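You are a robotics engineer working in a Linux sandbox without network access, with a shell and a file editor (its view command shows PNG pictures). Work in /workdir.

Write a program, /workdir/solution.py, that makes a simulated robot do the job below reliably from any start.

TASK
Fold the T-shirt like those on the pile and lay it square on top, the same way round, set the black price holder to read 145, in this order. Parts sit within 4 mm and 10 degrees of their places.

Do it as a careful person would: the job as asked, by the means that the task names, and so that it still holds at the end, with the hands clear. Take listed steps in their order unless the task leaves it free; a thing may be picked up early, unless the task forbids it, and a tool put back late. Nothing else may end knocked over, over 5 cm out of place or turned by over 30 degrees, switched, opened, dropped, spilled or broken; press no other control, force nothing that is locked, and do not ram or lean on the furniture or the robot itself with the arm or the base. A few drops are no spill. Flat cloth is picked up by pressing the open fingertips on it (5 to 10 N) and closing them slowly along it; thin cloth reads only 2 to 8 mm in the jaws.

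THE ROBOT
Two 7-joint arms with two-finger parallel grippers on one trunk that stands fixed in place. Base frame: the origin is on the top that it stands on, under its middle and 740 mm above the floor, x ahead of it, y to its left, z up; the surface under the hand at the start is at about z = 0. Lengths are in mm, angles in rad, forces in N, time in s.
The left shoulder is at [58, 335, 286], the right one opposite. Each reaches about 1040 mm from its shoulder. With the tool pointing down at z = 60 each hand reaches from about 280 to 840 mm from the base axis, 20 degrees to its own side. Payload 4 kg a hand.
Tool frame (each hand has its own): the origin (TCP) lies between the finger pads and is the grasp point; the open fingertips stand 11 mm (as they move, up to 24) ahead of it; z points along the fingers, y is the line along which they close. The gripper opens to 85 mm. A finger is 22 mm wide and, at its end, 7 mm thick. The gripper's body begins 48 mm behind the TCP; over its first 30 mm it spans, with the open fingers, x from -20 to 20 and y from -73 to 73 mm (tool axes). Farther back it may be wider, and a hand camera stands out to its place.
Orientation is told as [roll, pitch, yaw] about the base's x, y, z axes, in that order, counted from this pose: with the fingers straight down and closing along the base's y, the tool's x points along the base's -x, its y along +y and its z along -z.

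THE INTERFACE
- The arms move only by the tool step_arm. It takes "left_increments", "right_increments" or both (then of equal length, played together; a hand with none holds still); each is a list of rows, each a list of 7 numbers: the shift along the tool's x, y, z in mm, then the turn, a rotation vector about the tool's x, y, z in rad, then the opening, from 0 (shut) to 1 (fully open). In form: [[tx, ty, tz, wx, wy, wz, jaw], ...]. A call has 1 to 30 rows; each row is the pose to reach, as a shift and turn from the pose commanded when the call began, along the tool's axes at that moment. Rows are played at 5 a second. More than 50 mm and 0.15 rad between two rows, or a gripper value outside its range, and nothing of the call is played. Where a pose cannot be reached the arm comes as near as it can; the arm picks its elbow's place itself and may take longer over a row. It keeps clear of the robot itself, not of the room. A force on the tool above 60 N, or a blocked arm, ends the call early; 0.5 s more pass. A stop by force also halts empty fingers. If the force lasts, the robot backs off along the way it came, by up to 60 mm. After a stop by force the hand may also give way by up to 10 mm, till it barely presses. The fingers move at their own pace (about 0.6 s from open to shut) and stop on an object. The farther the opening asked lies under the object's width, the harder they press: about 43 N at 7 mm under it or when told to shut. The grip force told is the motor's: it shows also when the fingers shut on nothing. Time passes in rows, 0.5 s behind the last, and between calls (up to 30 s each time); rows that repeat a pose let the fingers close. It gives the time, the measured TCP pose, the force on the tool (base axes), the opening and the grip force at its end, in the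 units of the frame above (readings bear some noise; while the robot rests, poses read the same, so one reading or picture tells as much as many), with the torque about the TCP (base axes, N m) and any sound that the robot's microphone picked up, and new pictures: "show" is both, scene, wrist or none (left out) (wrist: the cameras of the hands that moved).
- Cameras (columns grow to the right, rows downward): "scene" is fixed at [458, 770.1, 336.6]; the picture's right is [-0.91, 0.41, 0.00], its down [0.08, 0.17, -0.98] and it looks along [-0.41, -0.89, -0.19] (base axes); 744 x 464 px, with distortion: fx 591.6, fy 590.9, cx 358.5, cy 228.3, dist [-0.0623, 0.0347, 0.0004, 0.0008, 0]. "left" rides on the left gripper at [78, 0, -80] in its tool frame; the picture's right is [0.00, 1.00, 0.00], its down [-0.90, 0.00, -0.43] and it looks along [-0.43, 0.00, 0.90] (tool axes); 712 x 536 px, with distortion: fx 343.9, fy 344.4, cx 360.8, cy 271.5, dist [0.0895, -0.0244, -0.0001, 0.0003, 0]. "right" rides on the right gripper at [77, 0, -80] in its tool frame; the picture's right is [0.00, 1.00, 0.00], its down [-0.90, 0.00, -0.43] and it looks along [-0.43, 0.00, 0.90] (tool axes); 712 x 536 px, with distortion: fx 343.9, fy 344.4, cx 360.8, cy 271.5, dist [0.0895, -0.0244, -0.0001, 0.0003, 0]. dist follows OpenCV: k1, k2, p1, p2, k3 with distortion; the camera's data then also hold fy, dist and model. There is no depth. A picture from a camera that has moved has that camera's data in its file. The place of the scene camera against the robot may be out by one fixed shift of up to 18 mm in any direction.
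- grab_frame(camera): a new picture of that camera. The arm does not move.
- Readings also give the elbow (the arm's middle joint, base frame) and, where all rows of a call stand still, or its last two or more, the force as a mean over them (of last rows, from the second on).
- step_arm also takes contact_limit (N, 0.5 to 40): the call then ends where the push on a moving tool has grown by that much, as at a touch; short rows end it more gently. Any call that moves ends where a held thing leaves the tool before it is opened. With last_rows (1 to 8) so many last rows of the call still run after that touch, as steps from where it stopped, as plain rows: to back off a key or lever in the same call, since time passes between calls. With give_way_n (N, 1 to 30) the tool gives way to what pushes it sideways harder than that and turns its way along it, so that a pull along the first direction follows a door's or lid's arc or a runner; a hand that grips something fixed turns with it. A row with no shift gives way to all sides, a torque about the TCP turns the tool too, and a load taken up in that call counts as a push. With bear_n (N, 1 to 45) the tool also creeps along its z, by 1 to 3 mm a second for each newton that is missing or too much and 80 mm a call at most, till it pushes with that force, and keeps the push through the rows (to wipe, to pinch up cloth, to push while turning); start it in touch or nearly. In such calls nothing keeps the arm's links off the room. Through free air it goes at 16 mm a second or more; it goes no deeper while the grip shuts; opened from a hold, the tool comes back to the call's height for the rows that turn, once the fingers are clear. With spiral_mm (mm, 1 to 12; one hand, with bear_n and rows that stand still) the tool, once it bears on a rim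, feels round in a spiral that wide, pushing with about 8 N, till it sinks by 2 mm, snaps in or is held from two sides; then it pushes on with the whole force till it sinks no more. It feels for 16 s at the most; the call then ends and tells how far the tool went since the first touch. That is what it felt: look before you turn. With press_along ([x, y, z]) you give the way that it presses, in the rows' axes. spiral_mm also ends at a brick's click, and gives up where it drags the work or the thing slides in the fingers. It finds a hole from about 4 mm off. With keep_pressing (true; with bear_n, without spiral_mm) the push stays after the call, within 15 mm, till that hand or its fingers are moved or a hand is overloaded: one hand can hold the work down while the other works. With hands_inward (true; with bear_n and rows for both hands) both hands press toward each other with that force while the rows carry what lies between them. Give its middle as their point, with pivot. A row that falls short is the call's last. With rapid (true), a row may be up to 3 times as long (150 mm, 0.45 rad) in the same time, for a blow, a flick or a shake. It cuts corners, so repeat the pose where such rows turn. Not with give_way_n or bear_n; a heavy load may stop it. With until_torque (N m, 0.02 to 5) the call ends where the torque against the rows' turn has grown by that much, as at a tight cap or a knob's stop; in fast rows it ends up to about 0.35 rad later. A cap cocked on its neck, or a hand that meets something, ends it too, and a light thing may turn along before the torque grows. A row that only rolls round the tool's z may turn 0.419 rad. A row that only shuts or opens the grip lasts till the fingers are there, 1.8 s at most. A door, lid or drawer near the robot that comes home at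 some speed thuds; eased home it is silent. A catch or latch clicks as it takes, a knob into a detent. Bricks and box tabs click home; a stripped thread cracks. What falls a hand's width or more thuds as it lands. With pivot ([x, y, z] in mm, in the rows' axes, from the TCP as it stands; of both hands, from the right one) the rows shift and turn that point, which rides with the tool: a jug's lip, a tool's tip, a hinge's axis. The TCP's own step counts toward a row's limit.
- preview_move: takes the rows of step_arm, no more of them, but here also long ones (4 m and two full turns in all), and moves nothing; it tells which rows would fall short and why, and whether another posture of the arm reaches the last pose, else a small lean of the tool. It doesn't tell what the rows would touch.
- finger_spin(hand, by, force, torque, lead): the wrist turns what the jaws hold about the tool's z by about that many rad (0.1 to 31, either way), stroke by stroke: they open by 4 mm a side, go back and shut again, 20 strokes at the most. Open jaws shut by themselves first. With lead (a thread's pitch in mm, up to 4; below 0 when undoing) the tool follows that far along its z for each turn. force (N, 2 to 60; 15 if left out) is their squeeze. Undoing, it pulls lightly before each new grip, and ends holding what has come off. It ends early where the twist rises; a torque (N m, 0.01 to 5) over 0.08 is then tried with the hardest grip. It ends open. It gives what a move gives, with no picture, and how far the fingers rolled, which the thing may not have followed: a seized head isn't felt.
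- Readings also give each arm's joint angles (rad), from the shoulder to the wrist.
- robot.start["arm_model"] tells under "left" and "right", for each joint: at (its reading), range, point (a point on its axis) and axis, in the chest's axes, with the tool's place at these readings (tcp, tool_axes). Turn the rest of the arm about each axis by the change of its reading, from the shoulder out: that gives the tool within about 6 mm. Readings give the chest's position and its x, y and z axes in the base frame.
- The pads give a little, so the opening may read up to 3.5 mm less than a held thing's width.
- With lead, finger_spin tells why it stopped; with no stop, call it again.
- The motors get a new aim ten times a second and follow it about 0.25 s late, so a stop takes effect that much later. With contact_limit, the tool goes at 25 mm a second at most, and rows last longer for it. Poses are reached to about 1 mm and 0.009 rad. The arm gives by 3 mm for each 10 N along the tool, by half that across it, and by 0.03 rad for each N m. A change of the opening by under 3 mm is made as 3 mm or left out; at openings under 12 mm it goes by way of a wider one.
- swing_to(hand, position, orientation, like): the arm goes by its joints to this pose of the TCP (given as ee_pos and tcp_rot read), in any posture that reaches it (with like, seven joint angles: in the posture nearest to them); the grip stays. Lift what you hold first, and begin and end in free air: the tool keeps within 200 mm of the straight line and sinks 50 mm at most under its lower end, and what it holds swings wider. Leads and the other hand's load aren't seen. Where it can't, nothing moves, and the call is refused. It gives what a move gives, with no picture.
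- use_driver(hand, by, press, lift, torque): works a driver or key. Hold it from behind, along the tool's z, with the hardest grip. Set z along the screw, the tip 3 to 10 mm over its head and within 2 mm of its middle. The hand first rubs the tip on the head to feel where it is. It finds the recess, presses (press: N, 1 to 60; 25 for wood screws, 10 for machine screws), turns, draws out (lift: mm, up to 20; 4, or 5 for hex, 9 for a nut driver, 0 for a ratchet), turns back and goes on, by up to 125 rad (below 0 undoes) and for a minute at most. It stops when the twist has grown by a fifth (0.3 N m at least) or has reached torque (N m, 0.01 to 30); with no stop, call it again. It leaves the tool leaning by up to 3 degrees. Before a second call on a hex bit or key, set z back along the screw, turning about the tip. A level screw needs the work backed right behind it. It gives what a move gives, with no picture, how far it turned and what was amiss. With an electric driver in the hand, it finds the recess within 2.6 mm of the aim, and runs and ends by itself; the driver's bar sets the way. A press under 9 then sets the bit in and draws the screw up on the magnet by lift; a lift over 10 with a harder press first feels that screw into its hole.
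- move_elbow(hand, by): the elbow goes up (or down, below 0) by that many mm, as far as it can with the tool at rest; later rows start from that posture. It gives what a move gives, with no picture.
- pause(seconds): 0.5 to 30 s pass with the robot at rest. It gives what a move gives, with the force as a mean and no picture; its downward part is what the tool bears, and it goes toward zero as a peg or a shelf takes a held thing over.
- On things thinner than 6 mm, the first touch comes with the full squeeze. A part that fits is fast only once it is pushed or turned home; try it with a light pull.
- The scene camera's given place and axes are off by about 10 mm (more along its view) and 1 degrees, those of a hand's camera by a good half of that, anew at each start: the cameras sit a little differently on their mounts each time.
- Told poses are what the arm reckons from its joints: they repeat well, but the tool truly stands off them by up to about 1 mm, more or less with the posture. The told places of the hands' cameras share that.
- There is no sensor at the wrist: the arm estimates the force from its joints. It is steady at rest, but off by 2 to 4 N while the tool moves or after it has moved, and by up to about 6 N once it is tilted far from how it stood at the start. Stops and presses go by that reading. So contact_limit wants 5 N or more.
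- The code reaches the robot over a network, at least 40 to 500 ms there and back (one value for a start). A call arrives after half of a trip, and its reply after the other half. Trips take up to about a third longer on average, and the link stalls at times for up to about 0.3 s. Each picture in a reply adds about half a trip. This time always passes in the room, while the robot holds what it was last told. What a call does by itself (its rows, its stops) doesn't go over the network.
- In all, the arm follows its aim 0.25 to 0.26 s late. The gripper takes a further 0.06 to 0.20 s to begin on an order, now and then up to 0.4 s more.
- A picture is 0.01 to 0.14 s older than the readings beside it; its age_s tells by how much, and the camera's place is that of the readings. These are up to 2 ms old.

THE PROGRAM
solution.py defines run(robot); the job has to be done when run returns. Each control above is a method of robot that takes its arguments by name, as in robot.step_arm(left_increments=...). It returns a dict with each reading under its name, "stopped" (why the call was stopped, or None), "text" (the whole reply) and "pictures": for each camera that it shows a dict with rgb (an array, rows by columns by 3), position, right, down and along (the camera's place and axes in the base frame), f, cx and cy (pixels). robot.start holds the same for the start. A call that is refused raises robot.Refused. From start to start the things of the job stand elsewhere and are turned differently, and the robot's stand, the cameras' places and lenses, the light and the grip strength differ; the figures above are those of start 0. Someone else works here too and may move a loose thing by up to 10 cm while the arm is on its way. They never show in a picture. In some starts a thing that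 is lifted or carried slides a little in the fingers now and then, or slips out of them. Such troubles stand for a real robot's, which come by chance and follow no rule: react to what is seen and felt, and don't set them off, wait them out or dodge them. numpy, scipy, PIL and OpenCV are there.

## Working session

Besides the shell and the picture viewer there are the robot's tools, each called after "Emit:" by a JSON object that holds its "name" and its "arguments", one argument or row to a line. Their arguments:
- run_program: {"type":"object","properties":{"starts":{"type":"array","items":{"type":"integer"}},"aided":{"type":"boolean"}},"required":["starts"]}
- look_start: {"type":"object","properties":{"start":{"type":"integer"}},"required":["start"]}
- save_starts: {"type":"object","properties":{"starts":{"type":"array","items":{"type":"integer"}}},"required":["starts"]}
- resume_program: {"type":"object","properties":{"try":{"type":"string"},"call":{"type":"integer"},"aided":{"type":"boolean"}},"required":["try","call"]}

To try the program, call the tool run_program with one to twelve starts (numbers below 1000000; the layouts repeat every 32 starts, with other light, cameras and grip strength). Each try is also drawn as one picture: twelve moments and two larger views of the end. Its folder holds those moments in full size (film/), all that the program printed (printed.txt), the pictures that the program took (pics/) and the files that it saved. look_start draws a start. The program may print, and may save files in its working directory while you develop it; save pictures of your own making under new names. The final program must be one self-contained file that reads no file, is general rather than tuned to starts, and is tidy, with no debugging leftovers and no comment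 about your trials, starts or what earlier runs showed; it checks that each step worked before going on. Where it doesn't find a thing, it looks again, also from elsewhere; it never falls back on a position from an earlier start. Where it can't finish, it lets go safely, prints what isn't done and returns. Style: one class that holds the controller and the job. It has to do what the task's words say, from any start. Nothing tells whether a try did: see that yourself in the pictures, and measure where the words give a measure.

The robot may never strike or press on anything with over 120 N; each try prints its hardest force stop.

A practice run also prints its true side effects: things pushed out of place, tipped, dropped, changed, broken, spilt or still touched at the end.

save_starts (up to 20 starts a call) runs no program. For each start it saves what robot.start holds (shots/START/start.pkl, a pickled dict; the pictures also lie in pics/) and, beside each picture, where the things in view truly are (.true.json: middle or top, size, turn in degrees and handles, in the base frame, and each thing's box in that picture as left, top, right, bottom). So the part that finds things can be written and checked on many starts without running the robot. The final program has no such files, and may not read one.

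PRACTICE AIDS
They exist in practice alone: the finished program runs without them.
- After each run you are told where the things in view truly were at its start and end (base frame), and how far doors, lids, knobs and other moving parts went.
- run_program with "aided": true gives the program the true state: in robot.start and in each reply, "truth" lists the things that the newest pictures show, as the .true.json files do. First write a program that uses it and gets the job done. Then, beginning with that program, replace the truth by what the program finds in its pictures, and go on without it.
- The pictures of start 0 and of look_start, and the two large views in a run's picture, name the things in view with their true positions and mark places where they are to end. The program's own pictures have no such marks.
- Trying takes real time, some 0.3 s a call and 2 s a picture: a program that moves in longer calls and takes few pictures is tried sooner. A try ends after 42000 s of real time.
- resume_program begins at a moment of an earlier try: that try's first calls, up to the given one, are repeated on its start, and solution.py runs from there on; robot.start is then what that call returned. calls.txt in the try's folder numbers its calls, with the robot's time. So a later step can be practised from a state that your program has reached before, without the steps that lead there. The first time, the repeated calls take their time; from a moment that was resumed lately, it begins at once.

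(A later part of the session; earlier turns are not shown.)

```bash
cd /workdir; sed -n 420,800p dev/job.py
```

```text
                self.pinch({h: down[h] + np.r_[deeper * grips[h][1], 0, 0, 0, 0] for h in empty}, opening)
            thick = [h for h in empty if self.gap(h) >= 12]
            if thick:
                self.grip(thick, max(opening, *(self.gap(h) / 85 + 0.1 for h in thick)))
                self.move({h: hover[h] for h in thick})
                return False
        return self.holds(grips)

    def carry(self, wishes, **options):
        plan = self.plan(wishes)
        note("carry", plan)
        self.move(*plan[2], **options)
        return self.holds(wishes)

    def drop(self, hands=HANDS):
        """Opens those of the hands that are shut and takes them up."""
        shut = [h for h in hands if self.jaw[h] == 0]
        if shut:
            self.grip(shut, 0.4)
            self.carry({h: [aim(self.pose(h), self.pose(h)[2] + 90)] for h in shut})

    def put_down(self):
        """Lowers whatever cloth is still held onto the lane, and lets go."""
        holding = [h for h in HANDS if self.holds([h]) and self.pose(h)[2] > 130]
        self.drop([h for h in HANDS if not self.holds([h])])
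        if len(holding) == 1:
            self.stand_by(OTHER[holding[0]])
        if holding:
            ys = {h: self.lane + SIDE[h] * 120 * (len(holding) - 1) for h in holding}
            self.carry({h: [aim([400, y], self.pose(h)[2]), aim([330, y], 110)] for h, y in ys.items()})
        self.drop()

    def clearance(self, point):
        """The lowest height at which fingertips pass over the things near a point."""
        near = [box for box in self.boxes.values() if (abs(local(point, np.array(box[:3]))) - box[3:5]).max() < 28]
        return max((box[5] + 30 for box in near if box[5] < 200), default=0)

    def pair(self, middle, turn, span, z, change=0.0):
        """Wishes for both hands, span apart round middle; turn is that of the line between them, from the y axis."""
        points = {h: middle + SIDE[h] * span / 2 * across(heading(turn)) for h in HANDS}
        return {h: [aim(point, max(z, self.clearance(point)), change)] for h, point in points.items()}

    def span(self):
        return np.linalg.norm(self.pose("left")[:3] - self.pose("right")[:3])

    def hoist(self, points, turn, z):
        """Wishes that take the cloth up from two points till it hangs over the lane, not quite taut."""
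        left, right = points["left"][:2], points["right"][:2]
        span, middle = np.linalg.norm(left - right) - 20, np.array([400, self.lane])
        change = turn - wrap(bearing(left - right) - np.pi / 2)
        first = {h: [aim(points[h][:2] + SIDE[h] * 10 * unit(right - left), points[h][2] + 70)] for h in HANDS}
        return joined(first, *[self.pair(middle + rest * ((left + right) / 2 - middle), turn - rest * change, span, height * z,
                                         change / 3) for rest, height in ((2 / 3, 0.6), (1 / 3, 0.9), (0, 1))])

    def stretch(self, most):
        """Draws the hands apart, to this span at most. Tells whether the cloth has come taut between them."""
        out = np.r_[unit(self.pose("left")[:3] - self.pose("right")[:3]) * (most - self.span()) / 2, 0, 0, 0]
        return not self.move({h: self.pose(h) + SIDE[h] * out for h in HANDS}, speed=60, contact_limit=5) and self.holds(HANDS)

    def lay(self, end, back, turn, drop):
        """Lays hanging cloth that long so that it trails from the hands at end along back, and lets go."""
        span = self.span() - 12
        slack = max(span - 340, 0)
        steps = zip((1, 0.85, 0.6, 0.4, 0.2, 0), (1, 0.68, 0.42, 0.27, 0.13, 0), (0, 0, 0.3, 0.7, 1, 1))
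        held = self.carry(joined(*[self.pair(end + way * back, turn, span - gather * slack, 14 + height * (drop + 20))
                                   for way, height, gather in steps]))
        self.put_down()
        return held

    def trail(self, hand, low):
        """Wishes that hang the shirt from one hand and draw it out over the table; the way to its far end."""
        start, end = np.array([520, self.lane - 80 * SIDE[hand]]), np.array([220, self.lane + 160 * SIDE[hand]])
        wishes = [aim([400, self.lane], 400), aim(start, 590), aim(start + 0.15 * (end - start), 354 + 0.4 * low), aim(end, low)]
        return wishes, unit(start - end)

    def hang_out(self, mask):
        """Hangs the shirt by one end, then by its lowest point, and lays it down held by the two farthest corners."""
        middle = GRID[mask].mean(0)
        grips = [self.corner(mask, way) for way in heading(np.arange(0, 6.28, 0.4))]
        grip = max(grips, key=lambda g: np.linalg.norm(g[0] - middle) - self.clearance(g[0])
                   - 3 * self.plan_pick({"right": g}, {"right": []})[1])
        for hand, low in (("right", 200), ("left", 280)):
            wishes, back = self.trail(hand, low)
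            wishes = [aim(grip[0], 70), *wishes]
            if not self.pick({hand: grip}, {hand: wishes}, 0.5):
                return False
            self.drop([OTHER[hand]])
            self.stand_by(OTHER[hand])
            if not self.carry({hand: wishes}):
                return False
            shots = [shot for spot in ((380, 130, 400), (500, 120, 310)) for shot in self.glance({OTHER[hand]: spot})]
            mask = self.find_shirt(shots)[0]
            if not mask.any():
                return False
            grip = self.corner(mask, back)
            note("trail", self.find_shirt(shots), [grip])
        if not self.pick({"right": grip}, {"right": [aim([400, self.lane - 200], 300)]}, 0.5):
            return False
        return self.spread(np.array([200, self.lane]), 310)

    def spread(self, end, drop, turn=0.0, back=None):
        """Lifts what both hands hold, draws it taut and lays it down."""
        if not self.carry(self.hoist({h: self.pose(h) for h in HANDS}, turn, drop + 45)) or not self.stretch(570):
            return False
        note("SPAN", self.span())
        return self.lay(end, np.array([min(drop + 80, 650 - end[0]), 0]) if back is None else back, turn, drop)

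    def respread(self, grips, end, drop, turn=0.0, back=None):
        onward = self.hoist({h: np.r_[point, 0] for h, (point, _) in grips.items()}, turn, drop + 45)
        return self.pick(grips, onward) and self.spread(end, drop, turn, back)

    def spread_by_apex(self, mask):
        """Lays the shirt down anew by the corner that hung lowest and the nearer of the two that were held."""
        apex = self.corner(mask, heading(0.0))
        ends = {h: self.corner(mask, unit([-1, SIDE[h]])) for h in HANDS}
        hand = min(HANDS, key=lambda h: abs(np.linalg.norm(ends[h][0] - apex[0]) - 280))
        grips = {hand: ends[hand], OTHER[hand]: apex}
        note("apex", None, grips.values())
        return self.respread(grips, np.array([175, self.lane - 25 * SIDE[hand]]), 420)

    def spread_by_shoulders(self, mask):
        """Lays the shirt down anew by the corners that trailed last, so that a turned-up hem drops open."""
        grips = {h: self.corner(mask, unit([self.ahead, SIDE[h]])) for h in HANDS}
        note("shoulders", None, grips.values())
        return self.respread(grips, np.array([175, self.lane]), 400)

    def spread_by_hem(self, corners, face_up):
        """Lays the shirt face down by its hem. Where the hands would cross, it first gets a quarter turn."""
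        grips = dict(zip(HANDS, corners[::-1] if face_up == (self.ahead > 0) else corners))
        turn = wrap(bearing(grips["left"][0] - grips["right"][0]) - np.pi / 2)
        note("hem", None, corners)
        if abs(turn) > 1.85:
            quarter, end = -np.sign(turn) * np.pi / 2, np.array([375, self.lane + 80])
            if not self.respread({h: grips[OTHER[h]] for h in HANDS}, end, 412, quarter, np.array([0, -200])):
                return False
            mask = self.look()[0]
            ways = {h: -SIDE[h] * across(heading(quarter)) for h in HANDS}
            grips = {h: self.corner(mask, unit(way + [0, 1]), end + 150 * way + [0, 15]) for h, way in ways.items()}
            note("quarter", None, grips.values())
        end = np.array([self.hem_x + 28 * self.ahead, self.lane])
        return self.respread(grips, end, 412, back=np.array([(650 if self.ahead > 0 else 260) - end[0], 0]))

    def lay_out(self):
        """Gets the shirt to lie flat on its face, turned against the pile. Gives its place and outline."""
        steps = [None, None]
        for _ in range(12):
            mask, colours = self.look()
            if not mask.any():
                mask, colours = self.find_shirt(self.survey(40))
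            if not mask.any():
                return None
            place, corners = self.find_hem(mask)
            face_up, stuck = self.shows_print(mask, colours), not corners
            if corners and not face_up and self.ahead * np.cos(place[2]) > 0.95:
                place, uneven = self.find_middle(mask, place)
                short = self.flatness(mask, place) < FLAT
                note("flat", (place, uneven, self.flatness(mask, place)))
                if not short.any() and uneven < 4 and self.ahead * np.cos(place[2]) > 0.978:
                    return place, mask
                stuck = short[-1] or steps[-2] == "hem"
            tangled = not corners and (steps[-1] is None or steps[-2:] == ["apex", "apex"])
            if tangled or steps.count("hem") > 3 or steps[-2:] == [None, None]:
                steps = [None, "hang" if self.hang_out(mask) else None]
            elif stuck and steps[-1] == "hem":
                steps.append("shoulders" if self.spread_by_shoulders(mask) else None)
            elif corners:
                steps.append("hem" if self.spread_by_hem(corners, face_up) else None)
            else:
                steps.append("apex" if self.spread_by_apex(mask) else None)
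            self.put_down()
        return None

    def fold_over(self, moves, opening=0.35):
        """Takes points of the cloth's edge, one a hand, in arcs to their goals and lays them down there at a height."""
        grips, arcs = [], []
        for start, goal, z in moves:
            way, height = unit(goal - start), 14 + 0.31 * np.linalg.norm(goal - start)
            grips.append((start, way))
            arcs.append([aim(start + share * (goal - start), rise * height + share * z * (1 - rise), lean=-lean * way)
                         for share, rise, lean in ((0.15, 0.7, 0), (0.5, 1, 0), (0.85, 0.7, 0.3), (1, 0, 0.4))])
        if len(moves) == 1:
            self.stand_by(OTHER[self.hand_for(moves[0][0])])
            hands = [self.hand_for(moves[0][0])]
        else:
            hands = min(HANDS, HANDS[::-1], key=lambda order: self.plan_pick(dict(zip(order, grips)), dict(zip(order, arcs)))[0])
        grips, arcs = dict(zip(hands, grips)), dict(zip(hands, arcs))
        note("grips", None, grips.values())
        if self.pick(grips, arcs, opening):
            self.carry(arcs, speed=150)
            self.grip(hands, opening)
            self.carry({h: [aim(self.pose(h)[:2] + 20 * way, self.pose(h)[2] + 80, lean=-0.4 * way)]
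                        for h, (_, way) in grips.items()})
        self.drop()

    @staticmethod
    def overhangs(mask, place, side):
        """Moves that fold in the hem's corner and the sleeve on one side, as far as they lie beyond the crease.

        The bend takes up some cloth, so a taut flap is laid less far in than a bunched one. The hem
        is folded narrower than the shoulders, so that it stays hidden under them.
        """
        points = local(GRID[mask], place) * [1, side]
        hem = np.percentile(points[:, 0], 1)
        moves = []
        for first, last, width, bunched, z in ((hem + 22, hem + 40, CREASE - 6, 120, 14), (290, 375, CREASE, 175, 22)):
            part = points[(points[:, 0] > first) & (points[:, 0] < last)]
            if len(part) and part[:, 1].max() > CREASE + 30:
                x, y = part[part[:, 1] > part[:, 1].max() - 12, 0].mean(), part[:, 1].max() - 11
                crease = width + np.clip((y + 11 - bunched) / 3, 0, 20)
                moves.append((*placed(np.array([[x, y], [x, 2 * crease - y]]) * [1, side], place), z))
        return moves

    def fold_sides(self, place, mask):
        """Folds the flat shirt to a strip. Gives the strip, if it is even."""
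        for _ in range(5):
            moves = max((self.overhangs(mask, place, side) for side in (1, -1)), key=len)
            if moves:
                self.fold_over(moves)
                mask = self.look()[0]
        return self.find_strip(mask, place[2])

    @staticmethod
    def roll(points, way, track):
        """Wishes that take both hands from their points along a track of shifts along way, heights and leans."""
        return {h: [aim(points[h][:2] + shift * way, z, lean=lean * way) for shift, z, lean in track] for h in HANDS}

    def fold_shoulders(self, place, half, mask, retries=2):
        """Draws the strip out by its shoulders and rolls them back over the hem, so low that the sleeves stay in.

        Half way it looks where the hem has come to lie. Gives the packet's place and half sides, if it is neat.
        """
        points, ahead, grips = local(GRID[mask & (GRID[..., 0] < self.edge + 4)], place), heading(place[2]), {}
        beyond = 4 * FOLDED[0] + 22 - 2 * half[0]
        for hand in HANDS:
            side = SIDE[hand] * self.ahead
            y = side * (np.percentile(side * points[points[:, 0] > points[:, 0].max() - 60, 1], 98) - 15)
            grips[hand] = placed([points[abs(points[:, 1] - y) < 8, 0].max() - 18, y], place), -ahead
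        note("grips", None, grips.values())
        track = ((25, 40, 0), (130, 65, 0.3), (115, 110, 0.3), (15, 128, 0.3), (-130, 122, 0.1), (-330, 26, 0.5))
        picked = self.pick(grips, self.roll({h: grips[h][0] for h in HANDS}, ahead, track))
        held = {h: self.pose(h)[:2] for h in HANDS}
        if not picked or not self.carry(self.roll(held, ahead, track[:-1]), speed=150):
            self.carry(self.roll(held, ahead, ((0, 20, 0),)), speed=150)
            self.drop()
            strip = retries and self.find_strip(self.look()[0], place[2])
            return strip and self.fold_shoulders(*strip, retries - 1)
        far, width = (held["left"] + held["right"]) / 2 + 130 * ahead, (held["left"] - held["right"]) @ across(ahead)
        found = self.find_shirt([self.picture(h) for h in HANDS])
        note("look", found)
        points = local(GRID[found[0]], place)
        if not len(points):
            return None
        end = np.percentile(points[:, 0], 1.5)
        hem = placed([end, np.percentile(points[points[:, 0] < end + 60, 1], [3, 97]).mean()], place)
        way = unit(far - hem)
        note("roll", (local(hem, place), wrap(bearing(way) - place[2]), width))
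        ends = {h: hem - beyond * way + SIDE[h] * width / 2 * across(way) for h in HANDS}
        self.carry(self.roll(ends, way, ((60, 78, 0.4), (0, 26, 0.5))), speed=150)
        self.grip(HANDS, 0.4)
        self.carry(self.roll(ends, way, ((-20, 106, 0.4),)))
        mask, colours = self.look(hem[0] + 50 * self.ahead)
        packet, half, fill, excess = self.find_box(GRID[mask], bearing(-way))
        note("packet", (packet, half, fill, excess, self.shows_print(mask, colours)), packet)
        neat = abs(half - FOLDED).max() < 20 and fill > 0.9 and excess < 20 and self.shows_print(mask, colours)
        return (packet, half) if neat else None

    def scoops(self, packet, half, depth):
        """The way on which both hands take the packet by its sides near the fold and lay it on the pile, collar first."""
        here = np.r_[placed([CLAMP - half[0], 0], packet), packet[2]]
        there = np.r_[placed([CLAMP - half[0] - 6, 0], self.pile), packet[2] + wrap(self.pile[2] - packet[2])]
        stations = [(here, *station) for station in ((0, -52, 80), (0, -52, 10), (0, 0, 10), (0, 0, 60), (20, 0, PILE_TOP + 190))]
        stations += [(there, ahead, reach, PILE_TOP + z) for ahead, reach, z in
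                     ((135, 0, 190), (125, 0, 150), (65, 0, 105), (20, 0, 60), (0, 0, 24), (0, -55, 30), (0, -55, 130))]
        ways = {}
        for hand in HANDS:
            side, options = -SIDE[hand] * self.ahead, []
            for toe, tilt, camera in itertools.product(np.arange(-0.8, 0.81, 0.1), (0.55, 0.7, 0.85), (0, np.pi)):
                inward = side * (toe - np.pi / 2)
                yaw = inward + side * np.pi / 2 + camera
                way = np.array([np.r_[placed([ahead, side * (half[1] - depth)] + reach * heading(inward), place), z,
                                      place[2] + yaw, tilt * heading(inward - yaw)] for place, ahead, reach, z in stations])
                way[:, 3] -= 2 * np.pi * np.round(self.posture(hand, way)[5].mean() / (2 * np.pi))
                strain = self.strain({hand: way, OTHER[hand]: np.broadcast_to(self.rest(OTHER[hand]), way.shape)}).max()
                options.append((strain + 25 * toe ** 2 - 40 * tilt + 2 * abs(self.posture(hand, way)[5]).max(), way))
            ways[hand] = min(options, key=lambda option: option[0])[1]
        return [dict(zip(HANDS, way)) for way in zip(*ways.values())]

    def transfer(self, packet, half):
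        """Scoops the packet up with all its layers, draws it taut and lays it on the pile."""
        self.locate_pile()
        above, beside, under, lifted, *laying, down, out, clear = self.scoops(packet, half, 27)
        self.travel({h: np.r_[above[h], 0.6] for h in HANDS})
        self.move({h: beside[h] + [0, 0, 28, 0, 0, 0] for h in HANDS})
        for hand in HANDS:
            self.move({hand: beside[hand]}, speed=25, contact_limit=5)
        level = {h: self.pose(h)[2] for h in HANDS}
        for deeper in (0, 0.25):
            thin = [h for h in HANDS if self.jaw[h] or self.gap(h) < 5]
            if thin:
                self.grip(thin, 0.6)
                self.move({h: np.r_[(under[h] + deeper * (under[h] - beside[h]))[:2], level[h], under[h][3:]] for h in thin},
                          speed=60)
                self.grip(thin, 0.0)
                note("gaps", [self.gap(h) for h in HANDS])
        if not self.holds(HANDS):
            return False
        self.move({h: np.r_[self.pose(h)[:2], lifted[h][2:]] for h in HANDS}, speed=150)
        self.stretch(self.span() + 44)
        wider = (self.span() - np.linalg.norm(lifted["left"][:2] - lifted["right"][:2])) / 2 - 3
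        note("wider", wider)
        for way in (*laying, down, out, clear):
            apart = unit(way["left"][:2] - way["right"][:2])
            for hand in HANDS:
                way[hand][:2] += SIDE[hand] * wider * apart
        if not self.move(*laying[:2], speed=150) or not self.holds(HANDS):
            return False
        note("scene")
        self.move(*laying[2:], down, speed=120)
        self.grip(HANDS, 0.4)
        self.move(out, clear, speed=120)
        return True

    def take_off(self):
        """Lifts the shirt straight up off the pile."""
        hand, point = self.hand_for(self.pile), placed([20, 0], self.pile)
        wishes = {hand: [aim(point, PILE_TOP + z) for z in (150, 390)]}
        self.stand_by(OTHER[hand])
        if self.pick({hand: (point, heading(self.pile[2]))}, wishes, 0.5, PILE_TOP + 20):
            self.carry(wishes)

    def fold_shirt(self):
        """Lays the shirt out, folds it and stacks it; begins anew where a step comes out badly."""
        for attempts_left in (3, 2, 1, 0):
            flat = self.lay_out()
            strip = flat and self.fold_sides(*flat)
            packet = strip and self.fold_shoulders(*strip)
            note("cycle", (bool(flat), bool(strip), bool(packet)))
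            if packet and self.transfer(*packet):
                if self.misfit() < 3 * (3 - attempts_left):
                    return True
                if not attempts_left:
                    print("Not done well: the shirt lies on the pile, but not as neatly as asked.")
                    return True
                self.take_off()
            self.put_down()
        return False

    # ------------------------------------------------------------------ seeing

    def picture(self, hand):
        shot = self.call("grab_frame", camera=hand)["pictures"][hand]
        return {**self.mounted(shot, self.mount[hand]), "open": self.jaw[hand] > 0.9}

    def view(self, hand, target, yaw, distance, lean=0.0):
        """Pictures of a point with the camera on the side yaw: one, or none where the arm can't."""
        steps = np.array([0, -0.2, 0.2, -0.4, 0.4])
        poses = np.array(list(itertools.product([0], [0], [0], wrap(yaw) + np.array([0, -2, 2]) * np.pi, lean + steps, steps)))
        poses[:, :3] = target - axes(poses) @ (CAMERA + distance * SIGHT)
        strain = self.strain_of(hand, poses)
        best = np.argmin(strain + 10 * np.hypot(poses[:, 4] - lean, poses[:, 5]) + 0.1 * abs(poses[:, 3] - self.pose(hand)[3]))
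        if strain[best] > 5:
            return []
        self.travel({hand: np.r_[poses[best], not self.holds([hand])]})
        return [self.picture(hand)]

    @staticmethod
    def mounted(shot, fix):
        """The picture with its camera shifted and turned on its mount by fix."""
        frame = np.array([shot["right"], shot["down"], shot["along"]])
        right, down, along = Rotation.from_rotvec(fix[3:] / 400).as_matrix() @ frame
        return {**shot, "position": shot["position"] + fix[:3] @ frame, "right": right, "down": down, "along": along}

    @staticmethod
    def project(shot, points):
        off = np.asarray(points, float) - shot["position"]
        depth = np.maximum(off @ shot["along"], 1e-3)
        x, y = np.clip(off @ shot["right"] / depth, -1.6, 1.6), np.clip(off @ shot["down"] / depth, -1.6, 1.6)
        k1, k2, p1, p2, k3 = shot["dist"]
        r = np.minimum(x * x + y * y, 2.0)
        gain = 1 + r * (k1 + r * (k2 + r * k3))
        return np.stack([shot["cx"] + shot["f"] * (x * gain + 2 * p1 * x * y + p2 * (r + 2 * x * x)),
```

```bash
cd /workdir; sed -n 800,1130p dev/job.py
```

```text
        return np.stack([shot["cx"] + shot["f"] * (x * gain + 2 * p1 * x * y + p2 * (r + 2 * x * x)),
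                         shot["cy"] + shot["fy"] * (y * gain + p1 * (r + 2 * y * y) + 2 * p2 * x * y)], -1)

    @staticmethod
    def rays(shot, pixels):
        lens = np.array([[shot["f"], 0, shot["cx"]], [0, shot["fy"], shot["cy"]], [0, 0, 1]])
        flat = cv2.undistortPoints(np.array(pixels, float).reshape(-1, 1, 2), lens, np.array(shot["dist"], float))[:, 0]
        return flat[:, :1] * shot["right"] + flat[:, 1:] * shot["down"] + shot["along"]

    def ground(self, shot, pixels, z=0.0):
        rays = self.rays(shot, pixels)
        return shot["position"] + rays * ((z - shot["position"][2]) / rays[:, 2:])

    def sample(self, shot, points, image=None):
        """The picture's values at an array of points; nan outside of it and behind the fingers."""
        image = shot["rgb"] if image is None else image
        u, v = np.moveaxis(self.project(shot, points).astype(np.float32), -1, 0)
        values = cv2.remap(image, u, v, cv2.INTER_LINEAR).astype(np.float32)
        aside = abs(u - shot["cx"])
        hidden = (v > 335) & (aside > 100) if shot["open"] else v > np.where(aside < 75, 295, 372)
        values[hidden | (u < 1) | (u > image.shape[1] - 2) | (v < 1) | (v > image.shape[0] - 2)] = np.nan
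        return values

    def overhead(self, shots, z):
        """A map of the plane at height z, black where no picture shows it."""
        return median_of([self.sample(shot, raised(GRID, z)) for shot in shots], 0)

    def matches(self, shots, reach):
        """Pixels at which pairs of pictures show the same spot of the table's plane."""
        step, size = 1.5, 18
        middle = np.mean([shot["position"][:2] for shot in shots], 0)
        grid = raised(np.stack(np.meshgrid(*[np.arange(m - 360, m + 360, step) for m in middle], indexing="ij"), -1), 0.0)
        edge, maps, found = size + reach, [], []
        for shot in shots:
            flat = self.sample(shot, grid, np.log(blurred(shot["rgb"].mean(2), 0.7) + 12))
            seen = cv2.erode(np.isfinite(flat).astype(np.uint8), np.ones((41, 41)))
            flat = np.nan_to_num(flat, nan=np.nanmean(flat))
            detail = blurred(flat, 0.8) - blurred(flat, 4)
            maps.append((np.tanh(detail / 0.02), np.pad(seen[edge:-edge - 1, edge:-edge - 1], (edge, edge + 1))))
        for i, j in itertools.combinations(range(len(shots)), 2):
            (first, seen), (second, also_seen) = maps[i], maps[j]
            spots, pairs = cv2.goodFeaturesToTrack(first, 120, 0.02, 14, mask=seen & also_seen, blockSize=15), []
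            for x, y in [] if spots is None else spots[:, 0].astype(int):
                score = cv2.matchTemplate(second[y - edge:y + edge + 1, x - edge:x + edge + 1],
                                          first[y - size:y + size + 1, x - size:x + size + 1], cv2.TM_CCOEFF_NORMED)
                _, best, _, (u, v) = cv2.minMaxLoc(score)
                if best > 0.55 and 0 < min(u, v) and max(u, v) < 2 * reach:
                    w = score[v - 1:v + 2, u - 1:u + 2].astype(float)
                    twist = (w[0, 0] + w[2, 2] - w[0, 2] - w[2, 0]) / 4
                    curve = np.array([[w[:, 1] @ [1, -2, 1], twist], [twist, w[1] @ [1, -2, 1]]])
                    if np.linalg.eigvalsh(curve)[1] < -0.008:
                        peak = np.array([v, u]) - reach - np.linalg.solve(curve, [w[2, 1] - w[0, 1], w[1, 2] - w[1, 0]]) / 2
                        pairs.append((grid[y, x], grid[y, x] + np.r_[peak * step, 0]))
            if pairs:
                found.append((i, j, *(self.project(shots[k], spots) for k, spots in zip((i, j), zip(*pairs)))))
        return found

    def calibrate(self, shots):
        """Finds how a hand's camera sits on its mount, from the grain of the table in several of its pictures."""
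        fix = np.zeros(6)
        for reach, scales in ((24, (8, 3, 1.5)), (5, (1, 0.6))):
            matches = self.matches([self.mounted(shot, fix) for shot in shots], reach)

            def misses(trial):
                moved = [self.mounted(shot, trial) for shot in shots]
                return np.concatenate([self.ground(moved[i], a) - self.ground(moved[j], b) for i, j, a, b in matches])[:, :2]

            for scale in np.repeat(scales, 4) if matches else ():
                miss = misses(fix)
                slope = np.stack([misses(fix + step) - miss for step in np.eye(6)], -1).reshape(-1, 6)
                weighted = slope.T * np.repeat((1 + (miss ** 2).sum(1) / scale ** 2) ** -2, 2)
                fix = fix - np.linalg.solve(weighted @ slope + 0.05 * np.eye(6), weighted @ miss.ravel() + 0.05 * fix)
        return fix

    def survey(self, shift=0.0):
        """Pictures of the whole table from both hands, with which their cameras are calibrated."""
        shots = {h: [] for h in HANDS}
        self.mount = {h: np.zeros(6) for h in HANDS}
        for poses in zip(*SURVEY.values()):
            poses = np.add(poses, [shift, 0, shift, 0, 0, 0])
            self.travel({h: np.r_[pose, not self.holds([h])] for h, pose in zip(SURVEY, poses)})
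            for hand in HANDS:
                shots[hand].append(self.picture(hand))
        self.mount = {h: self.calibrate(shots[h]) for h in HANDS}
        return [self.mounted(shot, self.mount[h]) for h in HANDS for shot in shots[h]]

    @staticmethod
    def search(score, mean, spread, rounds=10, count=300):
        """Maximises score, which rates rows of numbers, by drawing ever nearer round the best."""
        random = np.random.default_rng(0)
        mean, shape = np.array(mean, float), np.diag(np.array(spread, float))
        for _ in range(rounds):
            trials = mean + random.standard_normal((count, len(mean))) @ shape
            best = trials[np.argsort(-score(trials))[:count // 10]]
            mean, shape = best.mean(0), np.linalg.cholesky(0.75 * np.cov(best.T) + 0.25 * shape.T @ shape).T
        return mean, score(mean[None])[0]

    def fit_edges(self, shots, edges, place, spread):
        """The place near the given one at which a thing's edges lie best on those in the pictures, and how well."""
        counts = [max(2, int(np.linalg.norm(b - a) / 7)) for a, b in edges]
        points = np.concatenate([np.linspace(a, b, count + 2)[1:-1] for (a, b), count in zip(edges, counts)])
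        along = np.repeat(unit(edges[:, 1] - edges[:, 0]), counts, 0)
        for blur, share in ((2.0, 1.0), (0.7, 0.3)):
            views, turn = [], frames(place)
            for shot in shots:
                image = blurred(np.log(blurred(shot["rgb"], 0.5) + 12), blur)
                dv, du = np.gradient(image, axis=(0, 1))
                ends = [self.project(shot, place[:3] + end @ turn.T) for end in (points, points + along)]
                u, v = across(unit(ends[1] - ends[0])).T
                views.append((shot, blur * np.stack([du * du, 2 * du * dv, dv * dv], -1).sum(2), np.c_[u * u, u * v, v * v]))

            def score(places):
                where = places[:, None, :3] + points @ frames(places).swapaxes(1, 2)
                step = np.nan_to_num([(self.sample(shot, where, image) * way).sum(-1) for shot, image, way in views])
                step = np.sqrt(np.maximum(step, 0))
                return (step / (step + 0.12)).mean((0, 2))

            place, quality = self.search(score, place, share * np.array(spread))
        return place, quality

    def best_fit(self, shots, edges, places, spread):
        """The best of the fits from several first places."""
        fits = [self.fit_edges(shots, edges, place, spread) for place in places if shots]
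        return max(fits, key=lambda fit: fit[1], default=(places[0], 0))

    @staticmethod
    def bar(angle, hx, hy, cell, y=0.0, hole=None):
        """A kernel that averages a map over a turned rectangle, or over a frame round a hole."""
        size = int(np.hypot(hx, hy + abs(y)) / cell) + 2
        grid = cell * (np.moveaxis(np.indices((2 * size + 1,) * 2), 0, -1) - size)
        off = abs(np.stack([grid @ heading(angle), grid @ across(heading(angle)) - y], -1))
        outer, inner = (np.clip((half - off) / cell + 0.5, 0, 1).prod(-1) for half in ([hx, hy], hole or [-cell, -cell]))
        return ((outer - inner) / (outer - inner).sum()).astype(np.float32)

    def rectangles(self, inside, outside, hx, hy, rim=12):
        """For each cell of GRID, the best score and turn of a rectangle rated by two maps: in it and round it."""
        angles = np.arange(0, np.pi, 0.08)
        inside, outside, hole = inside.astype(np.float32), outside.astype(np.float32), np.array([hx, hy]) + 4
        scores = np.array([cv2.filter2D(inside, -1, self.bar(a, hx - 4, hy - 4, CELL))
                           + cv2.filter2D(outside, -1, self.bar(a, *(hole + rim), CELL, hole=list(hole))) for a in angles])
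        return scores.max(0), angles[scores.argmax(0)]

    def off_robot(self):
        feet = np.array([*(s[:2] for s in self.shoulder.values()), self.boxes["foot"][:2]])
        return np.linalg.norm(GRID[:, :, None] - feet, axis=-1).min(-1) > 90

    # ------------------------------------------------------------------ seeing the shirts

    def find_pile(self, shots, where=True):
        """The place of the pile, turned toward the collar, which lies away from the print; and how well it fits."""
        image = self.overhead(shots, PILE_TOP) * np.array(where)[..., None]
        blue, filled = is_blue(image), blue_patches(image, 5000)
        score, angle = self.rectangles(filled, -filled, *FOLDED)
        best = np.unravel_index(score.argmax(), score.shape)
        near = np.linalg.norm(GRID - GRID[best], axis=-1) < 190
        points, inside = GRID[near][::3], 2 * filled[near][::3] - 1

        def overlap(places):
            return np.array([np.clip((FOLDED - abs(local(points, p))).min(-1) / 6 + 0.5, 0, 1) @ inside for p in places])

        place = self.search(overlap, np.r_[GRID[best], angle[best]], [3, 3, 0.04], 5, 60)[0]
        within = local(GRID, place)
        if within[~blue & (abs(within) < FOLDED - 14).all(-1), 0].sum() > 0:
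            place[2] += np.pi
        return np.r_[place[:2], wrap(place[2])], score[best]

    def locate_pile(self):
        """Looks at the pile from close by, and notes where it lies now."""
        shots = self.views(np.r_[self.pile[:2], PILE_TOP], self.pile[2] + ALL_ROUND[1:], 330, -0.25)
        pile, fit = self.find_pile(shots, np.linalg.norm(GRID - self.pile[:2], axis=-1) < 250) if shots else (None, 0)
        note("pile", (self.pile, pile, fit, len(shots)))
        if fit > 0.8:
            self.pile = np.r_[pile[:2], self.pile[2] + wrap(2 * (pile[2] - self.pile[2])) / 2]
            self.boxes["pile"] = (*self.pile, *(FOLDED + 10), PILE_TOP + 4)

    def relief(self, shots):
        """Heights of the blue cloth on the pile, on PILE_GRID: where the pictures agree on its knit. 0 beside it."""
        grid, levels, images, scores = placed(PILE_GRID, self.pile), PILE_TOP + np.arange(-4, 70, 2.0), [], []
        for shot in shots:
            grey = np.log(shot["rgb"].mean(2) + 12)
            knit = np.tanh((blurred(grey, 0.7) - blurred(grey, 2.5)) / 0.02)
            images.append(np.dstack([knit, blue_patches(shot["rgb"], 20000)]))
        for z in levels:
            knit, blue = np.moveaxis([self.sample(shot, raised(grid, z), image) for shot, image in zip(shots, images)], -1, 0)
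            knit = np.array([view / np.sqrt(blurred(view ** 2, 4) + 1e-3) for view in np.nan_to_num(knit)])
            cloth = ((blue > 0.5).sum(0) > 1) & ~(blue < 0.5).any(0)
            scores.append(np.where(cloth, blurred(knit.sum(0) ** 2 - (knit ** 2).sum(0), 4), -99))
        return np.where(np.max(scores, 0) > -99, levels[np.argmax(scores, 0)], 0)

    def find_collar(self, shots, heights):
        """The middle of the half ring of seams on top of the pile, from the pile's middle, and how clearly it shows."""
        points = raised(placed(PILE_GRID, self.pile), cv2.medianBlur(heights.astype(np.uint8), 15))
        grey = np.log([self.sample(shot, points).mean(-1) + 12 for shot in shots])
        grey = np.nansum(grey, 0) / np.maximum(np.isfinite(grey).sum(0), 1)
        slope = np.tensordot([1, 1j], np.gradient(blurred(grey, 0.8) - blurred(grey, 2.5)), 1)
        seams = cv2.erode((heights > 0).astype(np.uint8), np.ones((13, 13))) * slope ** 2 / (abs(slope) ** 2 + 0.004 ** 2)
        off = np.arange(-62, 63)[:, None] + 1j * np.arange(-62, 63)
        arc = ((abs(abs(off) - 51) < 11) & (off.real < -15)) * np.exp(2j * np.angle(off))
        score = (cv2.filter2D(seams.real, -1, arc.real) + cv2.filter2D(seams.imag, -1, arc.imag)) / abs(arc).sum()
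        score *= PILE_GRID[..., 0] > 60
        return PILE_GRID[np.unravel_index(score.argmax(), score.shape)], score.max()

    def misfit(self):
        """By how much (mm) the shirt on the pile misses the size, place, smoothness or collar asked; below 0 is good."""
        self.grip(HANDS, 1.0)
        top, yaws = np.r_[self.pile[:2], PILE_TOP], self.pile[2] + ALL_ROUND[1:]
        shots = self.views(top, yaws, 330, -0.25) + self.views(top, yaws[::2], 330, 0.15)
        heights = self.relief(shots) if len(shots) > 1 else np.zeros(PILE_GRID.shape[:2])
        note("after", shots)
        if not heights.any():
            return np.inf
        points = PILE_GRID[heights > 0]
        place, half, fill, _ = self.find_box(PILE_GRID[::2, ::2][heights[::2, ::2] > 0], 0.0)
        low, high = np.percentile(heights[(abs(PILE_GRID + [25, 0]) < [65, 68]).all(-1)], [5, 97]) - PILE_TOP
        collar, clear = self.find_collar(shots, heights)
        misses = [*(abs(points).max(0) - FOLDED - 20), *(2 * abs(half - FOLDED) - 23),
                  abs(local(points, place)[:, 1]).max() - half[1] - 14.5, 100 * (0.92 - fill), 8 - low, high - 52,
                  abs(collar[0] - 115) - 22, abs(collar[1]) - 20, 100 * (0.2 - clear)]
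        note("misfit", np.array(misses))
        return max(misses)

    def find_edge(self, shots, y):
        """The x at which the table ends ahead of the robot, near this y."""
        strip = self.overhead(shots, 0.0)[:, abs(GRID[0, :, 1] - y) < 130]
        tint = np.log((strip[..., 0] + 8) / (strip[..., 2] + 8))
        middle = tint[(GRID[:, 0, 0] > 130) & (GRID[:, 0, 0] < 500)]
        wood = np.median(middle[middle > 0])
        like = (abs(tint - wood) < 0.3 * wood) | is_blue(strip)
        return GRID[np.cumsum((like.mean(1) - 0.5) * (GRID[:, 0, 0] > 200)).argmax(), 0, 0]

    def find_shirt(self, shots):
        """The cells of GRID that the loose shirt covers in all pictures, and their colours."""
        x, y, turn, hx, hy, top = self.boxes["pile"]
        corners = placed(ring(hx - 6, hy - 6, 0)[:, 0], np.array([x, y, turn]))
        votes, views = [], []
        for shot in shots:
            hull = cv2.convexHull(self.project(shot, raised(corners, top)).astype(np.int32))
            image = np.dstack([shot["rgb"], cv2.fillConvexPoly(np.zeros(shot["rgb"].shape[:2], np.uint8), hull, 255)])
            view = self.sample(shot, raised(GRID, 6.0), image)
            view[view[..., 3] > 0] = np.nan
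            views.append(view[..., :3])
            votes.append(np.where(np.isnan(view[..., 0]), 0, 2 * blue_patches(view[..., :3], 200) - 1))
        mask = (np.sum(votes, 0) > 0) & ((abs(local(GRID, np.array([x, y, turn]))) - [hx, hy]).max(-1) > -10)
        found = patches(cv2.morphologyEx(mask.astype(np.uint8), cv2.MORPH_CLOSE, np.ones((3, 3))), 2500)
        return (found[0] if found else mask & False), np.array(views)

    def glance(self, spots):
        """Pictures of the lane from above, for each hand from an x, a distance to its side and a height."""
        self.travel({h: np.r_[x, self.lane + y * SIDE[h], z, SIDE[h] * np.pi / 2, -0.12, 0, 1] for h, (x, y, z) in spots.items()})
        return [self.picture(h) for h in spots]

    def look(self, x=None):
        found = self.find_shirt(self.glance({h: (x or self.hem_x + 225 * self.ahead, 130, 400) for h in HANDS}))
        note("look", found)
        return found

    @staticmethod
    def shape(points):
        """1 at the points that lie on the flat shirt, else 0."""
        drawn = cv2.fillPoly(np.zeros((600, 600), np.uint8), [(SHIRT + [100, 300]).astype(np.int32)[:, ::-1]], 1)
        index = np.clip(points + [100, 300], 0, 599).astype(int)
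        return drawn[index[..., 0], index[..., 1]]

    def find_hem(self, mask):
        """The place of the flat shirt that covers the cloth best, and grips at its hem's corners if both lie open."""
        def weight(points):
            hem = np.clip(1 - points[..., 0] / 120, 0, 1) * (0.5 + abs(points[..., 1]) / 153)
            rim = (points[..., 0] > -25) & (points[..., 0] < 170) & (abs(points[..., 1]) < 178)
            return np.where(self.shape(points), 1 + hem, -2.0 * rim).astype(np.float32)

        coarse, cells = mask[::4, ::4].astype(np.float32), 4 * CELL * (np.moveaxis(np.indices((81, 81)), 0, -1) - 40)
        angles = np.arange(0, 2 * np.pi, 0.1)
        kernels = [weight(local(cells, np.array([0, 0, a])) + [200, 0]) for a in angles]
        scores = np.array([cv2.filter2D(coarse, -1, kernel, borderType=cv2.BORDER_CONSTANT) for kernel in kernels])
        best = np.unravel_index(scores.argmax(), scores.shape)
        points = GRID[::2, ::2][mask[::2, ::2]]
        place = self.search(lambda places: np.array([weight(local(points, np.r_[p[:2], p[2]]) + [200, 0]).sum() for p in places]),
                            np.r_[GRID[::4, ::4][best[1:]], angles[best[0]]], [4, 4, 0.04], 4, 60)[0]
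        place = np.r_[placed([-200, 0], place), wrap(place[2])]
        wanted = placed([[0, 153], [0, -153]], place)
        corners = [self.corner(mask, heading(place[2] + side * 0.75 * np.pi), near) for side, near in zip((1, -1), wanted)]
        body = mask[(abs(local(GRID, place) - [120, 0]) < [110, 140]).all(-1)].mean()
        off = max(np.linalg.norm(point - near) for (point, _), near in zip(corners, wanted))
        note("hemfit", (round(body, 2), round(off), mask.sum() * 4 / 125000), place)
        return place, corners if off < 62 and body > 0.88 else None

    def find_middle(self, mask, place):
        """The place of the flat shirt by its waist and neck, however its sleeves and hem lie; how uneven the neckline is."""
        near = np.linalg.norm(GRID[::2, ::2] - placed([200, 0], place), axis=-1) < 300
        points, covered = GRID[::2, ::2][near], mask[::2, ::2][near]
        x, y = local(points, place).T
        weight = (2.0 * covered - 1) * (x > 50) * ((abs(y) < 125) | (x < 225))
        best = self.search(lambda places: np.array([weight @ self.shape(local(points, p) + [200, 0]) for p in places]),
                           np.r_[placed([200, 0], place), place[2]], [8, 6, 0.04], 6, 60)[0]
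        x, y = (local(GRID[mask], best) + [200, 0]).T
        ys, fits = np.arange(-76, 77, 2), []
        outline = np.array([x[abs(y - v) < 2].max(initial=0) for v in np.arange(-112, 113, 2)])
        wanted = np.interp(abs(ys), *NECKLINE)
        for first in range(len(outline) - len(ys) + 1):
            off = outline[first:first + len(ys)] - wanted
            fits.append((abs(off - np.polyval(np.polyfit(ys, off, 1), ys)).mean(), 2 * first - 36))
        uneven, neck = min(fits)
        waist = np.percentile(y[abs(x - 110) < 50], [2, 98]).mean()
        place = np.r_[placed([-90, waist], best), best[2] + (neck - waist) / 296]
        return np.r_[placed([-110, 0], place), place[2]], uneven

    @staticmethod
    def find_box(points, turn):
        """The rectangle, turned about so, that holds the cloth's points but for its tips.

        Gives its place and half sides, the share of it that is filled, and how far the tips stick out.
        """
        points, boxes = points if len(points) else np.zeros((1, 2)), []
        for trial in turn + np.arange(-0.3, 0.3, 0.01):
            low, high = np.percentile(local(points, np.array([0, 0, trial])), [3, 97], axis=0)
            boxes.append((np.r_[placed((low + high) / 2, np.array([0, 0, trial])), trial], (high - low) / 1.88))
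        place, half = min(boxes, key=lambda box: box[1].prod())
        out = (abs(local(points, place)) - half).max(-1)
        return place, half, (out < 0).sum() * CELL ** 2 / (4 * half.prod() + 1), out.max()

    def find_strip(self, mask, turn):
        """The place, half sides and outline of the shirt, if it lies as an even strip."""
        place, half, _, excess = self.find_box(GRID[mask], turn)
        note("strip", (place, half, excess), place)
        return (place, half, mask) if half[0] > 178 and 76 < half[1] < 102 and excess < 24 else None

    def flatness(self, mask, place):
        """Shares of the flat shirt's outline that are filled: each sleeve and shoulder, the collar and the body."""
        points = local(GRID, place)
        inside, x, y = self.shape(points) > 0, points[..., 0], points[..., 1]
        parts = [y > 165, y < -165, (x > 345) & (y > 60), (x > 345) & (y < -60), (x > 345) & (abs(y) < 60), x < 250]
```

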